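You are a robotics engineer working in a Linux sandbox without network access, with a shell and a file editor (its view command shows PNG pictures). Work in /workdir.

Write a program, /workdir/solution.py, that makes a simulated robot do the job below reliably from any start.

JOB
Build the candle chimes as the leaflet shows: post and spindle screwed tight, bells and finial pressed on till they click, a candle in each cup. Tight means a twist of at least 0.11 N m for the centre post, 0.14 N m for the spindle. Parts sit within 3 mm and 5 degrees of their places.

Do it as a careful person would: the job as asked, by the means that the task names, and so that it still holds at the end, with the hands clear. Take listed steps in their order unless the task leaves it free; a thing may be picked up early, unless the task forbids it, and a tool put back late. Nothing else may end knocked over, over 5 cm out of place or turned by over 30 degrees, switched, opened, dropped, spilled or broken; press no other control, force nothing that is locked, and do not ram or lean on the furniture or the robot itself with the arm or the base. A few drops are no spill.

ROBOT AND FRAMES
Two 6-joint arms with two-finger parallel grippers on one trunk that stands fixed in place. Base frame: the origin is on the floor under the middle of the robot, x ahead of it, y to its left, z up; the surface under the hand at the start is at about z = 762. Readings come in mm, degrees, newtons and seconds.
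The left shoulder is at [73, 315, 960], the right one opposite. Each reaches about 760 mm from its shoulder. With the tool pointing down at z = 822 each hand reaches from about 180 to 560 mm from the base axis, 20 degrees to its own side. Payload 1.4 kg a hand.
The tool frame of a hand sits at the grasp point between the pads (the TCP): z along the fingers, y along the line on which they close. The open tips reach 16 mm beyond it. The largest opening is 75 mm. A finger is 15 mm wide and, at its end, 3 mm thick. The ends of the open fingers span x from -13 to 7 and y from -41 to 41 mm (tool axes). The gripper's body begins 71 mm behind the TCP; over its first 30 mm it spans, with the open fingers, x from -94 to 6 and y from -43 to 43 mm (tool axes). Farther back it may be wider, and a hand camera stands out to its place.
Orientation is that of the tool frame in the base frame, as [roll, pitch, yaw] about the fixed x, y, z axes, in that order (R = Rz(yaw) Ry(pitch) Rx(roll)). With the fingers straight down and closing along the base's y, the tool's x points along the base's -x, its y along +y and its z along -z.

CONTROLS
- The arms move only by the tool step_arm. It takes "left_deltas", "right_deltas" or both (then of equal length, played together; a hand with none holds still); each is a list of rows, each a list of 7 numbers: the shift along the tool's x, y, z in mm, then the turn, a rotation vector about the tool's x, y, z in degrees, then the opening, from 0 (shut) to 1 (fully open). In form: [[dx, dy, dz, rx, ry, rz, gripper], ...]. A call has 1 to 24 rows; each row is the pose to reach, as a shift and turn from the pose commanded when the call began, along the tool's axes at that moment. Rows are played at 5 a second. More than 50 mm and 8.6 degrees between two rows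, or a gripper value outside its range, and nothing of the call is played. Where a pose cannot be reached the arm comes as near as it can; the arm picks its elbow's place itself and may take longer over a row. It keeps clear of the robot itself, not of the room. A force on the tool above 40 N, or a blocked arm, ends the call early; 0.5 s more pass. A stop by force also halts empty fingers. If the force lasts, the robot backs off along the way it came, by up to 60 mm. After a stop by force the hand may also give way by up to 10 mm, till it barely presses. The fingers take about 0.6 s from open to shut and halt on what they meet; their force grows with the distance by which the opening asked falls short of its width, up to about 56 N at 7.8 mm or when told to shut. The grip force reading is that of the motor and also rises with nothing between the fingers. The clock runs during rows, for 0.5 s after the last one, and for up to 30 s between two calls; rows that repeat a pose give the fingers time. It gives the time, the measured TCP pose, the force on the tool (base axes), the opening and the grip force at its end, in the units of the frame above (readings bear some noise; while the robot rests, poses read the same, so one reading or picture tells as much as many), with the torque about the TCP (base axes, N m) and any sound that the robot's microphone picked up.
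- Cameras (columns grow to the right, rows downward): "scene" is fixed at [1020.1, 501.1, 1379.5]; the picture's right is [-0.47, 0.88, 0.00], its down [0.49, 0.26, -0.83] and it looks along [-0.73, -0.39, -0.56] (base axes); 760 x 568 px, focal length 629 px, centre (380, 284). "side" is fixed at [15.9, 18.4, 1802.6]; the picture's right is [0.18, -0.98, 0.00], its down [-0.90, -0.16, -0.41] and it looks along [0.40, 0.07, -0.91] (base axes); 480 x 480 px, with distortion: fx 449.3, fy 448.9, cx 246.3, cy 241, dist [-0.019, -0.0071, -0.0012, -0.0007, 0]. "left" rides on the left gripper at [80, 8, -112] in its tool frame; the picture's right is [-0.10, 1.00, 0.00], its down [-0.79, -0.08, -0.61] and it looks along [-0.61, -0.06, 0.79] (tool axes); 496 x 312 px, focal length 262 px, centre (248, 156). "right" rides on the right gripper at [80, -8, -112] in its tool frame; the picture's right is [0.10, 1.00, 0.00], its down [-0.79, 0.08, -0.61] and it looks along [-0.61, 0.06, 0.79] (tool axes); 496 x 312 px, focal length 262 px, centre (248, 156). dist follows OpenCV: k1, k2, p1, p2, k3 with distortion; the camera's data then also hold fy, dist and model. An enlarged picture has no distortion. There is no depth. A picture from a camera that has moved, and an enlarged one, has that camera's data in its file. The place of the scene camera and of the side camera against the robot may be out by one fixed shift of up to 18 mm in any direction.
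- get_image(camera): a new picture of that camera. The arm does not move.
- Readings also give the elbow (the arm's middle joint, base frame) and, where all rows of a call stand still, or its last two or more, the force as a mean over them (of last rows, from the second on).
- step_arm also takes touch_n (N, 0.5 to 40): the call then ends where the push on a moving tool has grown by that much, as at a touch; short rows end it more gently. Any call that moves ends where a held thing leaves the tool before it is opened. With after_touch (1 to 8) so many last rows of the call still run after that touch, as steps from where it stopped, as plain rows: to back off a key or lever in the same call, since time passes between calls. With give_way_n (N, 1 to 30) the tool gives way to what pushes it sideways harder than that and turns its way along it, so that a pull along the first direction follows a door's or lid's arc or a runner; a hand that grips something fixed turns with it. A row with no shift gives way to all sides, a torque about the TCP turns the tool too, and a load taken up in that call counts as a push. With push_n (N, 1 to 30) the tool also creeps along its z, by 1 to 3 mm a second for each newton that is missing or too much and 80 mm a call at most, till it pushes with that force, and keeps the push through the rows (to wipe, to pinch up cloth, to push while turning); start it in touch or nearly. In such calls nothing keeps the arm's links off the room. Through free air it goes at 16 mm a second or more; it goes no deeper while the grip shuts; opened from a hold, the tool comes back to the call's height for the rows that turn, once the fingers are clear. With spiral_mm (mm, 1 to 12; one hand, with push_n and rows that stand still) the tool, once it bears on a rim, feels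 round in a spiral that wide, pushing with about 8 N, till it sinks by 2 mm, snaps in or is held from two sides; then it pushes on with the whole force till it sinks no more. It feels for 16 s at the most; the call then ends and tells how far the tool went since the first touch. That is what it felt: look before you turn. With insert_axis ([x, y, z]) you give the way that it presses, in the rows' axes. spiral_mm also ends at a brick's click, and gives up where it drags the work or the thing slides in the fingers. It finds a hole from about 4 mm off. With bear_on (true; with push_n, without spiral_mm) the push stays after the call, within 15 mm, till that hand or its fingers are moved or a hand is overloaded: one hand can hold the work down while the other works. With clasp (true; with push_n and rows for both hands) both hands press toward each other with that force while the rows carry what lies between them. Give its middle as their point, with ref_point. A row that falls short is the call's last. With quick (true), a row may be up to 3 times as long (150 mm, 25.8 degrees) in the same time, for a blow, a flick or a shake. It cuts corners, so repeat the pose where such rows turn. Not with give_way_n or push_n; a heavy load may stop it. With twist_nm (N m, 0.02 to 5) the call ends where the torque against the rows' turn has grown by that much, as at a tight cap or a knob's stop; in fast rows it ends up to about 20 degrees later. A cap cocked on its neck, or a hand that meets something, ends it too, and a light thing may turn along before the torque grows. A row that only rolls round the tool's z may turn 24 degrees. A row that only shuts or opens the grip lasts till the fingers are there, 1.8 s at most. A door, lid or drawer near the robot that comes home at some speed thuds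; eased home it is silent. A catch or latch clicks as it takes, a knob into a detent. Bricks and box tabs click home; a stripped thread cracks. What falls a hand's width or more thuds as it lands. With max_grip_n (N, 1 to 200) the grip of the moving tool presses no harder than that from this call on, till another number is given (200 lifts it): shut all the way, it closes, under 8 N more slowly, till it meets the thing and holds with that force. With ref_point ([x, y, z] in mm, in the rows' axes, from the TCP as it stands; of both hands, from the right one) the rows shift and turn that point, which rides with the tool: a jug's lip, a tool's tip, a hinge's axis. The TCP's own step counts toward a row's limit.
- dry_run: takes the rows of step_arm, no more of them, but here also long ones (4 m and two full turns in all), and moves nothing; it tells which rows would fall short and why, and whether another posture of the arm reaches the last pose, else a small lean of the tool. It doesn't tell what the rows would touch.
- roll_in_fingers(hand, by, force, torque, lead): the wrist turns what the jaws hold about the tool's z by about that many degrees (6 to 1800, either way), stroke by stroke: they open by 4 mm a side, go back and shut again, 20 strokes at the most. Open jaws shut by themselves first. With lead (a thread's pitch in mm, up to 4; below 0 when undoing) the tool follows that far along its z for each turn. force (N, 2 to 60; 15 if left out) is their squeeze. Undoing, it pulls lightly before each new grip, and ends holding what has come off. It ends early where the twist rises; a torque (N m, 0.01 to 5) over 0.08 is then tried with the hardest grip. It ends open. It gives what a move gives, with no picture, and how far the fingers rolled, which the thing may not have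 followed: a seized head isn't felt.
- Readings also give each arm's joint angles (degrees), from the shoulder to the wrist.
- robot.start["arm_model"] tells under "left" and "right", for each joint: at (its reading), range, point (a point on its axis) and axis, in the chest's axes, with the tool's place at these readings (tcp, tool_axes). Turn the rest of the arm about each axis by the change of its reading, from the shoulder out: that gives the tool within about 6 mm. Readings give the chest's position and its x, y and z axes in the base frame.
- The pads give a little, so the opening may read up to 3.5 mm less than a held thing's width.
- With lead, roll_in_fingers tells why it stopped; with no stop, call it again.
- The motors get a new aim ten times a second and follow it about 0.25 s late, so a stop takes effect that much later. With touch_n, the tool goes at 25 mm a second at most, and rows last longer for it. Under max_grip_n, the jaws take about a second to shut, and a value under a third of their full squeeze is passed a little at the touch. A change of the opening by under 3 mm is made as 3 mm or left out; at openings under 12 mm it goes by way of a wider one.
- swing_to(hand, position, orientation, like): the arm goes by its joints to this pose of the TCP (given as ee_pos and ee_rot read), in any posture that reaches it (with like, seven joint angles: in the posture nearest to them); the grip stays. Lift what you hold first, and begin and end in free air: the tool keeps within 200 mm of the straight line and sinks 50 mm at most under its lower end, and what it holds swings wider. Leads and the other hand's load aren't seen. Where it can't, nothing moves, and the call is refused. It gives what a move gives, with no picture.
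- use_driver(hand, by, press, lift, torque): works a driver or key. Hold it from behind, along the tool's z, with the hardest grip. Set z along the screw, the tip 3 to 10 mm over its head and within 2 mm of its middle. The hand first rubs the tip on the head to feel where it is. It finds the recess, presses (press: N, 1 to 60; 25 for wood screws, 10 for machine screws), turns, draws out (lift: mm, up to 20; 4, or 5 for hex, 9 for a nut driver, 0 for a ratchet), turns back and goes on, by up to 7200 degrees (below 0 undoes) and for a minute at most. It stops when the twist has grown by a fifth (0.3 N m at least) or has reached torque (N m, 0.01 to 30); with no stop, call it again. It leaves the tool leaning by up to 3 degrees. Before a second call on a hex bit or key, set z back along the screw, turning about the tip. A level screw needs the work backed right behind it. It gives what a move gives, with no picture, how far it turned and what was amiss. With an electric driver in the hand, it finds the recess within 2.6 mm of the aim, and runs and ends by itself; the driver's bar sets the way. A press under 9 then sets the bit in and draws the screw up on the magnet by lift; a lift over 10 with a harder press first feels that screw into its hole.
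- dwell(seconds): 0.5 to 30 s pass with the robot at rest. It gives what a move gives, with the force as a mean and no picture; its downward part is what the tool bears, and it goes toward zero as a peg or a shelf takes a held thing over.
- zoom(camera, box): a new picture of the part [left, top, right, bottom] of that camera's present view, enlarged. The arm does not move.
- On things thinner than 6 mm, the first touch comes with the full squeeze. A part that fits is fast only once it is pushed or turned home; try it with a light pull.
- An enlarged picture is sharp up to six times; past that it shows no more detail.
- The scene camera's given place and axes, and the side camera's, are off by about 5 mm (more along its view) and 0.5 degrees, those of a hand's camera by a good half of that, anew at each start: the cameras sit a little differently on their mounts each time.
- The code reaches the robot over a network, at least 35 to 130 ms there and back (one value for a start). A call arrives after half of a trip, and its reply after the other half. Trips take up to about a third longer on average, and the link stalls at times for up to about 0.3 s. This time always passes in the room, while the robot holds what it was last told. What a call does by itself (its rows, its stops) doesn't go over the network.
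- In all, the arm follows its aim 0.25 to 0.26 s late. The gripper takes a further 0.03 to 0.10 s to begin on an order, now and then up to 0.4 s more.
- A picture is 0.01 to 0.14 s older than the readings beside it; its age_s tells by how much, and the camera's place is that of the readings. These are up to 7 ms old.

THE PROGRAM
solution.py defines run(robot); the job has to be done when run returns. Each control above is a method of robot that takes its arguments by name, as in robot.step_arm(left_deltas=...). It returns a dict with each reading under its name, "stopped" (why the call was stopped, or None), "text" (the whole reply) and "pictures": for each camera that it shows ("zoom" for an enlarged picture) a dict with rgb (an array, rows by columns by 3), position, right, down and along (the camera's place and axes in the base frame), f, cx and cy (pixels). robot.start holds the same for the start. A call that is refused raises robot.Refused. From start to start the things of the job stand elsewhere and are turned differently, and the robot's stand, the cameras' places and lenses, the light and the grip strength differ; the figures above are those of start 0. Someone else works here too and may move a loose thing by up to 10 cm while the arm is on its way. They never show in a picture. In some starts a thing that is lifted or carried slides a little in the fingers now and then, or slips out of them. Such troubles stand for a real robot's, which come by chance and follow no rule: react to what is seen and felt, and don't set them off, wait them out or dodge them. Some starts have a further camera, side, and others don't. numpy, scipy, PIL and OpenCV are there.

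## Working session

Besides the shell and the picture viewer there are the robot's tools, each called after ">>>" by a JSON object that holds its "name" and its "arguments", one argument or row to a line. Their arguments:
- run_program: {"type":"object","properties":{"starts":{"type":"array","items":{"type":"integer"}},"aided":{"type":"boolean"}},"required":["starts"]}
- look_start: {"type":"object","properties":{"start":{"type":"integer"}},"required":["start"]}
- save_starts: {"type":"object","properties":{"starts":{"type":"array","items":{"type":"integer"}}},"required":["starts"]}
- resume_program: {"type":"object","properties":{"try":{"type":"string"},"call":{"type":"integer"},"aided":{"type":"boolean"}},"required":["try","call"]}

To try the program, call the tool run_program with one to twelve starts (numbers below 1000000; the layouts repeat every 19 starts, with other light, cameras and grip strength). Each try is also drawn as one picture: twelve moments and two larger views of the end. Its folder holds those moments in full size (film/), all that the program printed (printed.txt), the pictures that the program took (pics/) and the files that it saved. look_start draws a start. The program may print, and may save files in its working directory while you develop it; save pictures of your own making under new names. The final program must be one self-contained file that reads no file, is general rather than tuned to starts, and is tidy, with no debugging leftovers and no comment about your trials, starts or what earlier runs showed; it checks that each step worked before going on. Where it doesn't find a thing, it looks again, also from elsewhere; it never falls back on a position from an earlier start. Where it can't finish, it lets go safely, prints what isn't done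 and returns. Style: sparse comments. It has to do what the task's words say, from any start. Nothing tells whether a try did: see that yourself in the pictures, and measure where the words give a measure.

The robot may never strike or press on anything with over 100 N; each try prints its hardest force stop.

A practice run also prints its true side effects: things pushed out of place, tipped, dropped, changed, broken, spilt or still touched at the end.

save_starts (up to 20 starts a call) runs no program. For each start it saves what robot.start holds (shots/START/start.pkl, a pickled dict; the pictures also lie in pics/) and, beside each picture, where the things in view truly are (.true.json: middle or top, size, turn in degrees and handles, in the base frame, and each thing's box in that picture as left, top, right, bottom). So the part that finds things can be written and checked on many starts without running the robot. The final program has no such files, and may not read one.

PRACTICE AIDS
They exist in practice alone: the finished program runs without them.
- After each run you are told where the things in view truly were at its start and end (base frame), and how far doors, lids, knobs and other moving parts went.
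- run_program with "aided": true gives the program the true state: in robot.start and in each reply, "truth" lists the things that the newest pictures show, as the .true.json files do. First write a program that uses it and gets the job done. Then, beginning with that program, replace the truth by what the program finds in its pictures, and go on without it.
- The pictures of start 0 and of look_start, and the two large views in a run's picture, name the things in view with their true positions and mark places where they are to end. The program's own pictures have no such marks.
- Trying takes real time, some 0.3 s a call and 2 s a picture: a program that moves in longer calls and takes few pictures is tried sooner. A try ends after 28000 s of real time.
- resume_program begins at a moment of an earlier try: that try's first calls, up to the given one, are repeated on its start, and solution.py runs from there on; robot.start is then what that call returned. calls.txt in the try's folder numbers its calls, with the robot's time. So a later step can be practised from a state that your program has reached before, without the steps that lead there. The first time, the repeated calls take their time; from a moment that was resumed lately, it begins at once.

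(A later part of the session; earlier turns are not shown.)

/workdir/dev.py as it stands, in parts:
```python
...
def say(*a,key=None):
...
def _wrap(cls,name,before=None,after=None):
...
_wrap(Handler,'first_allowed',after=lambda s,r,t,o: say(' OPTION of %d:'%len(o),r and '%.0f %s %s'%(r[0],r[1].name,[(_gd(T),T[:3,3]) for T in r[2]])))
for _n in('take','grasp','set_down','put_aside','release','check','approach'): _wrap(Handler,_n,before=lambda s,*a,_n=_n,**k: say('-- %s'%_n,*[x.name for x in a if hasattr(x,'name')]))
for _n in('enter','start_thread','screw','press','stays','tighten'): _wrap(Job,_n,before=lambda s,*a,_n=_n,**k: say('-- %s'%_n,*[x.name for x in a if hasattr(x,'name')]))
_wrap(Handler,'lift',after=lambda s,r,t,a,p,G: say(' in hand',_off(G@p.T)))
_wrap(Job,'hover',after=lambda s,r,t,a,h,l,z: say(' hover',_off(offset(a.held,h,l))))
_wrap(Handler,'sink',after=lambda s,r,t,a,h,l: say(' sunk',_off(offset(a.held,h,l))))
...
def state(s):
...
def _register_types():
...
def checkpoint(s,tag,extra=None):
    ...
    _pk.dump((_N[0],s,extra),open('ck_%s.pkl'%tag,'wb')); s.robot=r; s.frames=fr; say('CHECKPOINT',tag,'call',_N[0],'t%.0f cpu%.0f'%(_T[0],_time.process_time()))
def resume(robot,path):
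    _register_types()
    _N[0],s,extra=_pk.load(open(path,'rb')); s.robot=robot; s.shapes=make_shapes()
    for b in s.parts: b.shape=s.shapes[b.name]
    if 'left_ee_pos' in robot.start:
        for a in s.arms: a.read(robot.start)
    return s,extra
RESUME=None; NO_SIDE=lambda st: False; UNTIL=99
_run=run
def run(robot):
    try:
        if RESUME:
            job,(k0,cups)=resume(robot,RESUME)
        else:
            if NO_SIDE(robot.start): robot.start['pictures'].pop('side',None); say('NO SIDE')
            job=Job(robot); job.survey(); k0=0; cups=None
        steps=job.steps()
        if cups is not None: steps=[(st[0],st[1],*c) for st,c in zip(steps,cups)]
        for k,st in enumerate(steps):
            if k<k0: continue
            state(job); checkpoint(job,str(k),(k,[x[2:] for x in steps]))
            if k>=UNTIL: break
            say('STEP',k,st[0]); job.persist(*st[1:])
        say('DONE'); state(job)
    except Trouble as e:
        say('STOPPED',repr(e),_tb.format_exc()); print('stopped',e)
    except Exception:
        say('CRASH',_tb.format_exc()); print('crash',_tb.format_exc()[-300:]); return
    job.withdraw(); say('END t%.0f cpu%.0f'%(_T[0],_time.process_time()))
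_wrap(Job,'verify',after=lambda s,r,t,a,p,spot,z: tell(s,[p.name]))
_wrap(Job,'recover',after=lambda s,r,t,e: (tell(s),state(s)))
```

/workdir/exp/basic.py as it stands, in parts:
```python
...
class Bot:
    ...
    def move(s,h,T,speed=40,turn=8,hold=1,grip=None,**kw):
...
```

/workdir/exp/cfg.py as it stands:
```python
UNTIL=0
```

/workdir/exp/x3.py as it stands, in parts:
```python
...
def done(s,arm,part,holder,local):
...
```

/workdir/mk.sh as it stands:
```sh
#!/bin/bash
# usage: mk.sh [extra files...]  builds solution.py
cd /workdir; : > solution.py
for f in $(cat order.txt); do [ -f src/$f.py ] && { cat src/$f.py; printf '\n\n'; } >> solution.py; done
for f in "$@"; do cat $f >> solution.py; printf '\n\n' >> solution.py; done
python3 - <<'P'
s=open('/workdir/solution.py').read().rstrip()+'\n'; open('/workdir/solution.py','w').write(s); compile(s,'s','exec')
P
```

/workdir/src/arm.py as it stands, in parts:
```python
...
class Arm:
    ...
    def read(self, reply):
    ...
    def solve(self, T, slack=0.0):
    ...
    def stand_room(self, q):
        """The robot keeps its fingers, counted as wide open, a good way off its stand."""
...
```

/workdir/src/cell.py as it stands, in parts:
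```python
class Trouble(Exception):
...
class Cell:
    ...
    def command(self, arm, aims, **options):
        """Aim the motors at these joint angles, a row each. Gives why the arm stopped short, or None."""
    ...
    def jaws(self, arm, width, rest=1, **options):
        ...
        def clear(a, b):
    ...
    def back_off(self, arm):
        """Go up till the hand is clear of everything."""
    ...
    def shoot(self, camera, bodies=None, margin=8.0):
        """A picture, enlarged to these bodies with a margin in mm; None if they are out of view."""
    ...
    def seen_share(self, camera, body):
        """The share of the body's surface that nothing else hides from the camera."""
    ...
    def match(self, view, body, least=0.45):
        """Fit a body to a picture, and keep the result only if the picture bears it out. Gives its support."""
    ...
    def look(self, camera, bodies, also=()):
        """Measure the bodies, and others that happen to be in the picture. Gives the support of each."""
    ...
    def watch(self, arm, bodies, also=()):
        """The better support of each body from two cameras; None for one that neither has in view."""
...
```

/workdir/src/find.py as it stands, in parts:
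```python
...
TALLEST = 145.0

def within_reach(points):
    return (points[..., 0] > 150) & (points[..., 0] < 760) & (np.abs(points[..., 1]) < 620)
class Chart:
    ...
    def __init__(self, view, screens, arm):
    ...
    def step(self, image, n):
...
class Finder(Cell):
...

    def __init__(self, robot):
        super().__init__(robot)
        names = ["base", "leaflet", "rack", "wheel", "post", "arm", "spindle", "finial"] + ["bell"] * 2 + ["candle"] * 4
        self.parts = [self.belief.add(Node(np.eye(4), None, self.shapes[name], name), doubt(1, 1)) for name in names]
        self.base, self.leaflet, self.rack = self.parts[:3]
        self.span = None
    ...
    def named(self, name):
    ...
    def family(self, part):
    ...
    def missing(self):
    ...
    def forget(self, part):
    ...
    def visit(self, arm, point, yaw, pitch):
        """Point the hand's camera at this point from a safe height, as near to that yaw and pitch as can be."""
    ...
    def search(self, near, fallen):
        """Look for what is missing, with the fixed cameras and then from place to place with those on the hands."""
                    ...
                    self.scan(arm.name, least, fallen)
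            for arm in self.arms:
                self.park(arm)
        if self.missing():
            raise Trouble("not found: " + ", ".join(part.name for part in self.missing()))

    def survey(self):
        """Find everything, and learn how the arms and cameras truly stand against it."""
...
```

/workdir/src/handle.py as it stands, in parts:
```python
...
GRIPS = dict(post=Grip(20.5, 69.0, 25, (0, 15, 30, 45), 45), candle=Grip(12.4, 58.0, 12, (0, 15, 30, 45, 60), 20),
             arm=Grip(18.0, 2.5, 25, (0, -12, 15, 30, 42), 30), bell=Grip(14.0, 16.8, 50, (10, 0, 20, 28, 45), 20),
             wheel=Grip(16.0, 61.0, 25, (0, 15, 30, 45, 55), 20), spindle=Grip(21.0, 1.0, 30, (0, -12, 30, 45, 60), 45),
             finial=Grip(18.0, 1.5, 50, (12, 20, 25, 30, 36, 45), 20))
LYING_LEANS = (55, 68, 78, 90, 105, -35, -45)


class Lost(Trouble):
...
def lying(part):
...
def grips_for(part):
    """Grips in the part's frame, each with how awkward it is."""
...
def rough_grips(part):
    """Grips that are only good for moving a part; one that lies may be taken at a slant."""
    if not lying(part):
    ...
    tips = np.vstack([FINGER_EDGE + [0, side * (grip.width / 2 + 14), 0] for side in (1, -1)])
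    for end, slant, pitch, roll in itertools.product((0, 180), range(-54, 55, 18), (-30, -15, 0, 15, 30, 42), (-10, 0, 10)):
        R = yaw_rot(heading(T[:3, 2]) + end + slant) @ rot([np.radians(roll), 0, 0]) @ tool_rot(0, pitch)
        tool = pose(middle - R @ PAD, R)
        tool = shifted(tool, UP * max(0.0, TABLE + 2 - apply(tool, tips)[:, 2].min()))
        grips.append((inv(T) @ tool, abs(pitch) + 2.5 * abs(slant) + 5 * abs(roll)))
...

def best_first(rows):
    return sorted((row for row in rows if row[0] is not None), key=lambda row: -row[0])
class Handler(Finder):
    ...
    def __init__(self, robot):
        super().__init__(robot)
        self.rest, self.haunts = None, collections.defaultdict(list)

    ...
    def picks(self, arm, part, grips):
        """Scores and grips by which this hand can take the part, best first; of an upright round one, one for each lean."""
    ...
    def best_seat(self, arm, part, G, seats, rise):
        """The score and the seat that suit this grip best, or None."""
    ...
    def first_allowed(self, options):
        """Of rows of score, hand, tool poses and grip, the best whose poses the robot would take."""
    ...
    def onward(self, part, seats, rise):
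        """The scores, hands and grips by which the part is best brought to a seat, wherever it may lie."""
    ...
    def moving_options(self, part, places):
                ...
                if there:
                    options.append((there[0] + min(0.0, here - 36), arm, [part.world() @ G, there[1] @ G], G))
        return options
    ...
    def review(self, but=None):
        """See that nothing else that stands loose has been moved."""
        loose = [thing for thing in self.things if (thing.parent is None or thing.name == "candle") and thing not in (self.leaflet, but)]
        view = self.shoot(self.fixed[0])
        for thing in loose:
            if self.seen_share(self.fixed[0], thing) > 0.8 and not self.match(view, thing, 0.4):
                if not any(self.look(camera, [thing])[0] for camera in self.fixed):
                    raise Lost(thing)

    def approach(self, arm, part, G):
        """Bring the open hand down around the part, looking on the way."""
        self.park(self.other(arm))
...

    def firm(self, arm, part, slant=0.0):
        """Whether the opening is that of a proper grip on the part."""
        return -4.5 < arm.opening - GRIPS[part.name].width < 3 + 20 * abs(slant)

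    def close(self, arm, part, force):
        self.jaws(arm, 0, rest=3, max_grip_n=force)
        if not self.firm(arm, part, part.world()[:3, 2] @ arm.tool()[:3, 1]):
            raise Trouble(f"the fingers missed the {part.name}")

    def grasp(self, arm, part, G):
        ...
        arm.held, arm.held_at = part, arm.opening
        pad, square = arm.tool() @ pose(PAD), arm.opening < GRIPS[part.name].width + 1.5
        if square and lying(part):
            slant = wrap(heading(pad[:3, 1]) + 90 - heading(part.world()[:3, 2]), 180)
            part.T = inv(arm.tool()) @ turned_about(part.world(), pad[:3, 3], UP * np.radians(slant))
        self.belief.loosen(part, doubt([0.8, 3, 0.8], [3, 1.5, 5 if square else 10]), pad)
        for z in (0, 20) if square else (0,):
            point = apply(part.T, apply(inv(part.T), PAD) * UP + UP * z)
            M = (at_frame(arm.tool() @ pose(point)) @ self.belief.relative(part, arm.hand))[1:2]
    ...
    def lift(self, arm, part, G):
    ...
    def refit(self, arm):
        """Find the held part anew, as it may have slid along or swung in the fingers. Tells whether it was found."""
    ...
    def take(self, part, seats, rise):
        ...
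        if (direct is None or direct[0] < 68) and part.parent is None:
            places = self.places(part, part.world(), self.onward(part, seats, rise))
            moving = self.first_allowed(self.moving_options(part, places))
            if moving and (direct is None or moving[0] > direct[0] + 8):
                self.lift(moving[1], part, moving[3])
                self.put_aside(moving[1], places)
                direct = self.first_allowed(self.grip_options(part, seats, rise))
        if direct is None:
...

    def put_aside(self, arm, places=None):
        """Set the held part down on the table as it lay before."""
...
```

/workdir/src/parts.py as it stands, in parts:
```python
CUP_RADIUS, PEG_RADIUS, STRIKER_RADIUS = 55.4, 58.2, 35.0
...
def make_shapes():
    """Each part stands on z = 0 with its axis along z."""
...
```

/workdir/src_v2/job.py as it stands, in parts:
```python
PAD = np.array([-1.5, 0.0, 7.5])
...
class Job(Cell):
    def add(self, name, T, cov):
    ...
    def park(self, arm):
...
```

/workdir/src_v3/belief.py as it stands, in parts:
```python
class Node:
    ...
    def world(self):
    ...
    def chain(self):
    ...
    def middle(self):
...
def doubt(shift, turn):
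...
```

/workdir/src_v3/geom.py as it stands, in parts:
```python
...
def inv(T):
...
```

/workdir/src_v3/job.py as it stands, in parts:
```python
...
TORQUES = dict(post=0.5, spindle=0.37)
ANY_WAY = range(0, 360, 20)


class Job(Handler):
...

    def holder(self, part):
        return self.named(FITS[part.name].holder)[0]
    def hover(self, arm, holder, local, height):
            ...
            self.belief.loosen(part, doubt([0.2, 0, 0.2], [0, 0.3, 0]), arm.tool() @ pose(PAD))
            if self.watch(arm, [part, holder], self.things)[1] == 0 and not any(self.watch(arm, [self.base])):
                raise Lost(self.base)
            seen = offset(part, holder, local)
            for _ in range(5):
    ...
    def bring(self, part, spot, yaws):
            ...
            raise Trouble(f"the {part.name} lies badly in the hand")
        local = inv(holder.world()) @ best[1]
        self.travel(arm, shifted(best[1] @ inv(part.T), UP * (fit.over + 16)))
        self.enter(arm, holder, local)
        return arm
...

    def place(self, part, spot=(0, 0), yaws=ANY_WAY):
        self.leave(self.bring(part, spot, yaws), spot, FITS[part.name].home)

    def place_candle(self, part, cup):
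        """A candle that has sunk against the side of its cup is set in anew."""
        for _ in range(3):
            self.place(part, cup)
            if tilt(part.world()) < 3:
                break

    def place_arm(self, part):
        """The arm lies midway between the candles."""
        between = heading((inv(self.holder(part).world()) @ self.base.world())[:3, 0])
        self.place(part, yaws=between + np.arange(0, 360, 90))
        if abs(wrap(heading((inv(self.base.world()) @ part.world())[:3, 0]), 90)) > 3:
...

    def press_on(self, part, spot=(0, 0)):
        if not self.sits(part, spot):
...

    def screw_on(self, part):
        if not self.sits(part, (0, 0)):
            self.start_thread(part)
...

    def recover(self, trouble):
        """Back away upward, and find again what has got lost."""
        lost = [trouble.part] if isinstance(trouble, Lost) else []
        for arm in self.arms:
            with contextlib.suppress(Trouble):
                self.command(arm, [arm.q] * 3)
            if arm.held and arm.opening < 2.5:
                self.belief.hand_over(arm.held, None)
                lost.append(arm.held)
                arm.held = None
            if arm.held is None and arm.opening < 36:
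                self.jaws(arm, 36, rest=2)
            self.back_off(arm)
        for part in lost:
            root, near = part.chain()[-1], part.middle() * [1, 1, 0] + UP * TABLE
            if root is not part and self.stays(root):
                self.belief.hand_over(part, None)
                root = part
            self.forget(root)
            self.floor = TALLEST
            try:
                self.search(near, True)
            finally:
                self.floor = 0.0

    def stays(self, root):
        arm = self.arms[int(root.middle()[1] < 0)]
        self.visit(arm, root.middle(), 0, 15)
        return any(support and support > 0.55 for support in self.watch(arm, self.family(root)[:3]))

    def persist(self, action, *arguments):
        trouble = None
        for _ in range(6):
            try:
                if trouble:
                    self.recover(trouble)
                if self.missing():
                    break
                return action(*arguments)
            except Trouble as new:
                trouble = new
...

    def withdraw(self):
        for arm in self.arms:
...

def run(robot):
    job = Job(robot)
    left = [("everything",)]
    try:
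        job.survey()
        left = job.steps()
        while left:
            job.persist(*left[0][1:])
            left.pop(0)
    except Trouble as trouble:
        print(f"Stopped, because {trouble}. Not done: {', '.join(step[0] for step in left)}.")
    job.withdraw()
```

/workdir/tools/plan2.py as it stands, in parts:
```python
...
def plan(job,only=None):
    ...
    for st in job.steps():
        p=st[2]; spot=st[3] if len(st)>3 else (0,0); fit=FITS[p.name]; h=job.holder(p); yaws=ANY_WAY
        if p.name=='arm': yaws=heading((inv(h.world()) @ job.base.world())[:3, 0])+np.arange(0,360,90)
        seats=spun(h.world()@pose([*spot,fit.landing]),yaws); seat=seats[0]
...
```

```bash
cd /workdir && python3 - <<'E'
def sub(f,a,b,n=1):
    s=open(f).read(); assert s.count(a)>=1,(f,a); assert n==0 or s.count(a)==n,(f,a,s.count(a)); open(f,'w').write(s.replace(a,b))
H='src/handle.py'
sub(H,'LYING_LEANS = (55, 68, 78, 90, 105, -35, -45)\n','LYING_LEANS = (55, 68, 78, 90, 105, -35, -45)\nSLANTS = (0, 18, -18, 36, -36, 54, -54, 70, -70, 86, -86)\n')
sub(H,'''may be taken at a slant."""''','''may be taken at a slant, the finger passing beside its axis."""''')
sub(H,'''range(-54, 55, 18), (-30''','''SLANTS, (-30''')
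sub(H,'''        R = yaw_rot(heading(T[:3, 2]) + end + slant) @ rot([np.radians(roll), 0, 0]) @ tool_rot(0, pitch)
        tool = pose(middle - R @ PAD, R)
''','''        yaw = heading(T[:3, 2]) + end + slant
        R = yaw_rot(yaw) @ rot([np.radians(roll), 0, 0]) @ tool_rot(0, pitch)
        aside = level(yaw) * (1 if end else -1) * max(0.0, 10 - 12 * np.tan(np.radians(90 - abs(slant))))
        tool = pose(middle + aside - R @ PAD, R)
''')
sub(H,'options.append((there[0] + min(0.0, here - 36), arm,','options.append((there[0] + 0.7 * (here - 44), arm,')
sub(H,'''    def firm(self, arm, part, slant=0.0):
        """Whether the opening is that of a proper grip on the part."""
        return -4.5 < arm.opening - GRIPS[part.name].width < 3 + 20 * abs(slant)

    def close(self, arm, part, force):
        self.jaws(arm, 0, rest=3, max_grip_n=force)
        if not self.firm(arm, part, part.world()[:3, 2] @ arm.tool()[:3, 1]):
            raise Trouble(f"the fingers missed the {part.name}")
''','''    def firm(self, arm, part):
        """Whether the fingers hold the part squarely and where they should."""
        return -4.5 < arm.opening - GRIPS[part.name].width < 3 and abs(slant_of(arm, part)) < 12

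    def close(self, arm, part, force):
        self.jaws(arm, 0, rest=3, max_grip_n=force)
        if arm.opening < 2.5:
            self.haunts[part] = []
            raise Lost(part)
        if not -4.5 < arm.opening - GRIPS[part.name].width < 3 + 0.3 * abs(slant_of(arm, part)):
            raise Trouble(f"the fingers missed the {part.name}")
''')
sub(H,'''def best_first(rows):''','''def slant_of(arm, part):
    """By how much a lying part must turn on the table to be square to the fingers."""
    return wrap(heading(arm.tool()[:3, 1]) + 90 - heading(part.world()[:3, 2]), 180) if lying(part) else 0.0


def best_first(rows):''')
sub(H,'''        pad, square = arm.tool() @ pose(PAD), arm.opening < GRIPS[part.name].width + 1.5
        if square and lying(part):
            slant = wrap(heading(pad[:3, 1]) + 90 - heading(part.world()[:3, 2]), 180)
            part.T = inv(arm.tool()) @ turned_about(part.world(), pad[:3, 3], UP * np.radians(slant))
        self.belief.loosen(part, doubt([0.8, 3, 0.8], [3, 1.5, 5 if square else 10]), pad)
        for z in (0, 20) if square else (0,):
''','''        pad, slant = arm.tool() @ pose(PAD), slant_of(arm, part)
        if abs(slant) > (45 if arm.opening < GRIPS[part.name].width + 1.5 else 8):
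            return self.belief.loosen(part, doubt([2, 3, 1], [3, 3, 10]), pad)
        part.T = inv(arm.tool()) @ turned_about(part.world(), pad[:3, 3], UP * np.radians(slant))
        self.belief.loosen(part, doubt([0.8, 3, 0.8], [3, 1.5, 5]), pad)
        for z in (0, 20):
''')
sub(H,'''            places = self.places(part, part.world(), self.onward(part, seats, rise))
            moving = self.first_allowed(self.moving_options(part, places))
            if moving and (direct is None or moving[0] > direct[0] + 8):
                self.lift(moving[1], part, moving[3])
                self.put_aside(moving[1], places)
                direct =''','''            if self.move(part, self.onward(part, seats, rise), direct[0] + 8 if direct else -np.inf):
                direct =''')
sub(H,'''    def put_aside(self, arm, places=None):''','''    def move(self, part, onward, least=-np.inf):
        """Lay the part where it can be taken in one of the onward ways, if that scores at least so much."""
        places = self.places(part, part.world(), onward)
        best = self.first_allowed(self.moving_options(part, places))
        if best is None or best[0] < least:
            return False
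        self.lift(best[1], part, best[3])
        self.put_aside(best[1], places)
        return True

    def put_aside(self, arm, places=None):''')
sub(H,'''        for arm in self.arms:
            if arm.held is part and self.firm(arm, part) and self.best_seat(arm, part, inv(part.T), seats, rise - 10):
                return arm
            if arm.held:
                self.put_aside(arm)
''','''        for arm in self.arms:
            if arm.held is part:
                if self.firm(arm, part) and self.best_seat(arm, part, inv(part.T), seats, rise - 10):
                    return arm
                self.put_aside(arm)
''')
sub(H,'self.rest, self.haunts = None, collections.defaultdict(list)','self.rest, self.haunts, self.doubted = None, collections.defaultdict(list), set()')
sub(H,'''        loose = [thing for thing in self.things if (thing.parent is None or thing.name == "candle") and thing not in (self.leaflet, but)]
        view = self.shoot(self.fixed[0])
        for thing in loose:
            if self.seen_share(self.fixed[0], thing) > 0.8 and not self.match(view, thing, 0.4):
                if not any(self.look(camera, [thing])[0] for camera in self.fixed):
                    raise Lost(thing)''','''        view = self.shoot(self.fixed[0])
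        for thing in self.things:
            loose = thing.parent is None or (thing.name == "candle" and thing.parent is self.base)
            if not loose or thing in (self.leaflet, but, *self.doubted) or self.seen_share(self.fixed[0], thing) < 0.8:
                continue
            if not self.match(view, thing, 0.4) and not any(self.look(camera, [thing])[0] for camera in self.fixed):
                self.doubted.add(thing)
                raise Lost(thing)''')
sub('src/find.py','''            raise Trouble("not found: " + ", ".join(part.name for part in self.missing()))''','''            raise Missing("it can't find the " + " or the ".join(part.name for part in self.missing()))''')
sub('src/find.py','''def within_reach(points):''','''class Missing(Trouble):
    pass


def within_reach(points):''')
J='src/job.py'
sub(J,'''ANY_WAY = range(0, 360, 20)
''','''ANY_WAY = range(0, 360, 20)
Step = collections.namedtuple("Step", "text action part spot", defaults=[(0, 0)])
''')
sub(J,'''    def holder(self, part):''','''    def __init__(self, robot):
        super().__init__(robot)
        self.done = set()

    def holder(self, part):''')
sub(J,'''            if self.watch(arm, [part, holder], self.things)[1] == 0 and not any(self.watch(arm, [self.base])):
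                raise Lost(self.base)
''','''            supports = self.watch(arm, [part, holder], self.things)
            if supports[1] == 0 and not any(self.watch(arm, [self.base])):
                raise Lost(self.base)
            if not supports[0]:
                self.refit(arm)
''')
sub(J,'''        local = inv(holder.world()) @ best[1]
''','''        local = inv(holder.world()) @ best[1]
        self.haunts[part].append((holder, local))
''')
sub(J,'''    def place(self, part, spot=(0, 0), yaws=ANY_WAY):''','''    def place(self, part, spot, yaws=ANY_WAY):''')
sub(J,'''    def place_candle(self, part, cup):
        """A candle that has sunk against the side of its cup is set in anew."""
        for _ in range(3):
            self.place(part, cup)
            if tilt(part.world()) < 3:
                break

    def place_arm(self, part):''','''    def draw_out(self):
        """What lies too near the stand for a proper grip is drawn out before the candles are in the way."""
        for part in [thing for thing in self.things if thing.parent is None and lying(thing) and thing.middle()[0] < 230]:
            grips = grips_for(part)
            if not any(self.picks(arm, part, grips) for arm in self.arms):
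                self.move(part, [(0.0, arm, G) for arm in self.arms for G, _ in grips[:3:2]])

    def place_candle(self, part, cup):
        """A candle that has sunk against the side of its cup is set in anew."""
        if part not in [arm.held for arm in self.arms]:
            self.draw_out()
        for _ in range(3):
            self.place(part, cup)
            if tilt(part.world()) < 2.8:
                break

    def place_arm(self, part, spot):''')
sub(J,'self.place(part, yaws=between + np.arange(0, 360, 90))','self.place(part, spot, between + np.arange(0, 360, 90))')
sub(J,'def press_on(self, part, spot=(0, 0)):','def press_on(self, part, spot):')
sub(J,'''    def screw_on(self, part):
        if not self.sits(part, (0, 0)):''','''    def screw_on(self, part, spot):
        if not self.sits(part, spot):''')
s=open(J).read()
a=s.index('    def recover(self, trouble):'); b=s.index('    def withdraw(self):')
s=s[:a]+'''    def recover(self, trouble):
        """Back away upward, and find again what has slipped or been moved."""
        lost = [trouble.part] if isinstance(trouble, Lost) else []
        for arm in self.arms:
            with contextlib.suppress(Trouble):
                self.command(arm, [arm.q] * 3)
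            arm.held_at = arm.opening
            if arm.held and arm.opening < 2.5:
                self.belief.hand_over(arm.held, None)
                lost.append(arm.held)
                arm.held = None
            if arm.held is None and arm.opening < 36:
                self.jaws(arm, 36, rest=2)
            unknown = arm.held and isinstance(trouble, Slipped) and not self.refit(arm)
            self.back_off(arm)
            if unknown:
                self.put_aside(arm)
        self.floor = TALLEST
        try:
            near = next((part.middle() for part in lost), self.base.middle()) * [1, 1, 0] + UP * TABLE
            for part in lost:
                self.trace(part)
            self.search(near, True)
        finally:
            self.floor = 0.0

    def trace(self, part):
        """Look for a lost part where it was last set or taken; else forget it, or what has been moved with it."""
        root = part.chain()[-1]
        if root is not part and not self.stays(root):
            return self.forget(root)
        for holder, local in self.haunts[part][::-1][:2]:
            self.belief.put(part, local, doubt([1.5, 1.5, 2], [3, 3, 3]), holder)
            if self.stays(part):
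                return None
        self.belief.hand_over(part, None)
        self.done.discard(part)
        return self.forget(part)

    def stays(self, part):
        arm = self.arms[int(part.middle()[1] < 0)]
        self.visit(arm, part.middle(), 0, 15)
        return any(support and support > 0.55 for support in self.watch(arm, self.family(part)[:3]))

    def steps(self):
        """The leaflet's steps, in its order."""
        post, arm, spindle, wheel, finial = (self.named(name)[0] for name in ("post", "arm", "spindle", "wheel", "finial"))
        cups = [level(45 + 90 * k)[:2] * CUP_RADIUS for k in range(4)]
        cups.sort(key=lambda cup: -np.linalg.norm(apply(self.base.world(), [*cup, 0]) - self.rack.middle() + [150, 0, 0]))
        candles = [Step(f"candle {k + 1} in its cup", self.place_candle, candle, cups[k])
                   for k, candle in enumerate(self.named("candle"))]
        bells = [Step(f"bell {k + 1} pressed on", self.press_on, bell, ((1 - 2 * k) * PEG_RADIUS, 0))
                 for k, bell in enumerate(self.named("bell"))]
        return [Step("post screwed tight", self.screw_on, post), *candles, Step("bell arm on the post", self.place_arm, arm),
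                Step("spindle screwed tight", self.screw_on, spindle), *bells,
                Step("vane wheel on the spindle", self.place, wheel), Step("finial pressed on", self.press_on, finial)]

    def perform(self, step):
        for arm in self.arms:
            if arm.held not in (None, step.part):
                self.put_aside(arm)
        step.action(step.part, step.spot)
        self.done.add(step.part)
        self.doubted.clear()

    def inspect(self):
        """A last look, with the hands clear, that nothing has been knocked out of its place."""
        for arm in self.arms:
            self.park(arm)
        self.review()
        for candle in self.named("candle"):
            self.belief.loosen(candle, doubt([0.3, 0.3, 0], [2, 2, 0]))
            for camera in self.fixed:
                if self.seen_share(camera, candle) > 0.6:
                    self.look(camera, [candle])
            if tilt(candle.world()) > 4.2:
                self.done.discard(candle)
                raise Trouble("a candle leans")

    def build(self, steps):
        """Do the first step that isn't done, till none is left."""
        trouble, troubles = None, collections.Counter()
        while True:
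            try:
                if trouble:
                    self.recover(trouble)
                    trouble = None
                left = [step for step in steps if step.part not in self.done]
                if not left:
                    return self.inspect()
                self.perform(left[0])
            except Trouble as new:
                trouble = new
                troubles[len(self.done)] += 1
                if isinstance(new, Missing) or troubles[len(self.done)] > 8:
                    raise

'''+s[b:]
a=s.index('def run(robot):')
s=s[:a]+'''def run(robot):
    job, steps = Job(robot), None
    try:
        job.survey()
        steps = job.steps()
        job.build(steps)
    except Trouble as trouble:
        left = ", ".join(step.text for step in steps if step.part not in job.done) if steps else "all of it"
        print(f"Stopped, because {trouble}. Not done: {left or 'the last check'}.")
    job.withdraw()
'''
open(J,'w').write(s)
# dev harness
D='dev.py'
sub(D,"('take','grasp','set_down','put_aside','release','check','approach')","('take','grasp','move','put_aside','release','check','approach')")
sub(D,"('enter','start_thread','screw','press','stays','tighten')","('enter','start_thread','screw','press','stays','tighten','trace','inspect')")
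sub(D,"_wrap(Job,'hover'","_wrap(Handler,'refit',after=lambda s,r,t,a: say(' REFIT',r,a.held.name,'pad in part %s cpu%.1f'%(apply(inv(a.held.T),PAD),t),'lean %.0f'%(180-tilt(inv(a.held.T)))))\n_wrap(Job,'hover'")
s=open(D).read()
a=s.index('def resume(robot,path):'); b=s.index("_wrap(Job,'verify',after=lambda s,r,t,a,p,spot,z: tell")
s=s[:a]+'''def resume(robot,path):
    _register_types()
    _N[0],s,extra=_pk.load(open(path,'rb')); s.robot=robot; s.shapes=make_shapes()
    for b in s.parts: b.shape=s.shapes[b.name]
    if 'left_ee_pos' in robot.start:
        for a in s.arms: a.read(robot.start)
    return s,extra
RESUME=None; NO_SIDE=lambda st: False; UNTIL=99; HOOK=None; _STEPS=[]; _SEEN=set()
class _Enough(Exception): pass
def _before(s,st):
    k=[x.text for x in _STEPS].index(st.text)
    if k not in _SEEN: _SEEN.add(k); state(s); checkpoint(s,str(k),(k,[x.spot for x in _STEPS]))
    if k>=UNTIL: raise _Enough()
    say('STEP',k,st.text)
_wrap(Job,'perform',before=_before)
def run(robot):
    try:
        if RESUME:
            job,(k0,spots)=resume(robot,RESUME)
        else:
            if NO_SIDE(robot.start): robot.start['pictures'].pop('side',None); say('NO SIDE')
            job=Job(robot); job.survey(); spots=None
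        _STEPS[:]=job.steps()
        if spots is not None: _STEPS[:]=[st._replace(spot=c) for st,c in zip(_STEPS,spots)]
        if HOOK: HOOK(job)
        job.build(_STEPS)
        say('DONE'); state(job)
    except _Enough: pass
    except Trouble as e:
        say('STOPPED',repr(e),_tb.format_exc()); print('stopped',e)
    except Exception:
        say('CRASH',_tb.format_exc()); print('crash',_tb.format_exc()[-300:]); return
    job.withdraw(); say('END t%.0f cpu%.0f'%(_T[0],_time.process_time()))
'''+s[b:]
open(D,'w').write(s)
sub('tools/plan2.py',"p=st[2]; spot=st[3] if len(st)>3 else (0,0)","p=st.part; spot=st.spot")
sub('tools/plan2.py',"        if p.name=='arm': yaws","""        if st.text.startswith('candle 1'):
            for x in [t for t in job.things if t.parent is None and lying(t) and t.middle()[0]<230]:
                g=grips_for(x)
                if not any(job.picks(a,x,g) for a in job.arms):
                    u=best_first(job.moving_options(x,job.places(x,x.world(),[(0.,a,G) for a in job.arms for G,_ in g[:3:2]])))
                    out.append('DRAW %s'%x.name+str([(int(o[0]),o[1].name,gd(o[2][0]),int(o[1].stand_room(o[1].solve(o[2][0]))),o[2][1][:2,3].round()) for o in u]))
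                    if u: x.T=u[0][2][1]@inv(u[0][3])
        if p.name=='arm': yaws""")
E
export OMP_NUM_THREADS=1 OPENBLAS_NUM_THREADS=1; (python3 tools/plan2.py 1,5,6,8,9,10 spindle,finial > /tmp/a.txt 2>&1 & python3 tools/plan2.py 11,12,13,15,17,18 spindle,finial > /tmp/b.txt 2>&1; wait); cat /tmp/a.txt /tmp/b.txt
```

```text
 1 spin 84r lean 21/50; fini NONE turn(95) 80l lean 14/53 slant 0 roll 0 stand 312 to [334. 356.] (3s)
 5 spin 70r lean 44/-1; fini NONE turn(98) 74l lean 10/84 slant 0 roll -9 stand 361 to [286. 297.]
 6 spin 87r lean 11/18; fini 53l lean 50/-41 turn(75) 77l lean 14/-41 slant 0 roll 0 stand 126 to [348. 283.] (4s)
 8 spin 83l lean 11/-88; fini NONE turn(109) 83l lean 0/42 slant 0 roll 0 stand 87 to [252. 490.] (3s)
 9 spin NONE turn(100) 79l lean 14/-68 slant 0 roll 0 stand 294 to [315. 113.] (3s); fini 81l lean 17/110
10 spin 82r lean 22/-36; fini NONE turn(93) 78l lean 15/-38 slant 0 roll 0 stand 362 to [499. 230.]
11 DRAW spindle[(16, 'right', 'lean 10/19', 9, array([ 320., -108.])), (16, 'right', 'lean 0/3', 25, array([ 267., -105.])), (16, 'left', 'lean 0/3', 14, array([ 287., -132.])), (14, 'left', 'lean 15/19', 4, array([ 339., -133.])), (10, 'right', 'lean 10/3', 25, array([ 268., -105.])), (10, 'left', 'lean 15/3', 18, array([ 302., -136.])), (9, 'left', 'lean 17/19', 4, array([325., -79.])), (9, 'left', 'lean 10/3', 14, array([ 287., -134.])), (6, 'right', 'lean 17/3', 24, array([ 322., -119.])), (4, 'right', 'lean 17/3', 7, array([ 317., -108.]))]; spin 84r lean 11/13; fini 77l lean 27/84
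12 spin 84r lean 11/90; fini 82l lean 16/-52
13 spin NONE turn(115) 83r lean 15/14 slant 0 roll 0 stand 110 to [ 292. -268.] (4s); fini 68l lean 49/14
15 spin 63r lean 11/-65 turn(70) 86r lean 0/-65 slant 0 roll 0 stand 123 to [ 319. -163.] (4s); fini 82l lean 15/67
17 spin 73l lean 44/-31; fini 64l lean 49/9 turn(108) 84l lean 0/9 slant 0 roll 0 stand 227 to [393. 377.] (3s)
18 spin NONE turn(99) 81r lean 14/64 slant 0 roll 0 stand 130 to [ 402. -190.] (4s); fini 76r lean 5/100
```

```bash
cd /workdir && echo "UNTIL=99" > exp/cfg.py && ./mk.sh dev.py exp/cfg.py && python3 -m pyflakes solution.py 2>/dev/null | head
```

```text
(no output)
```

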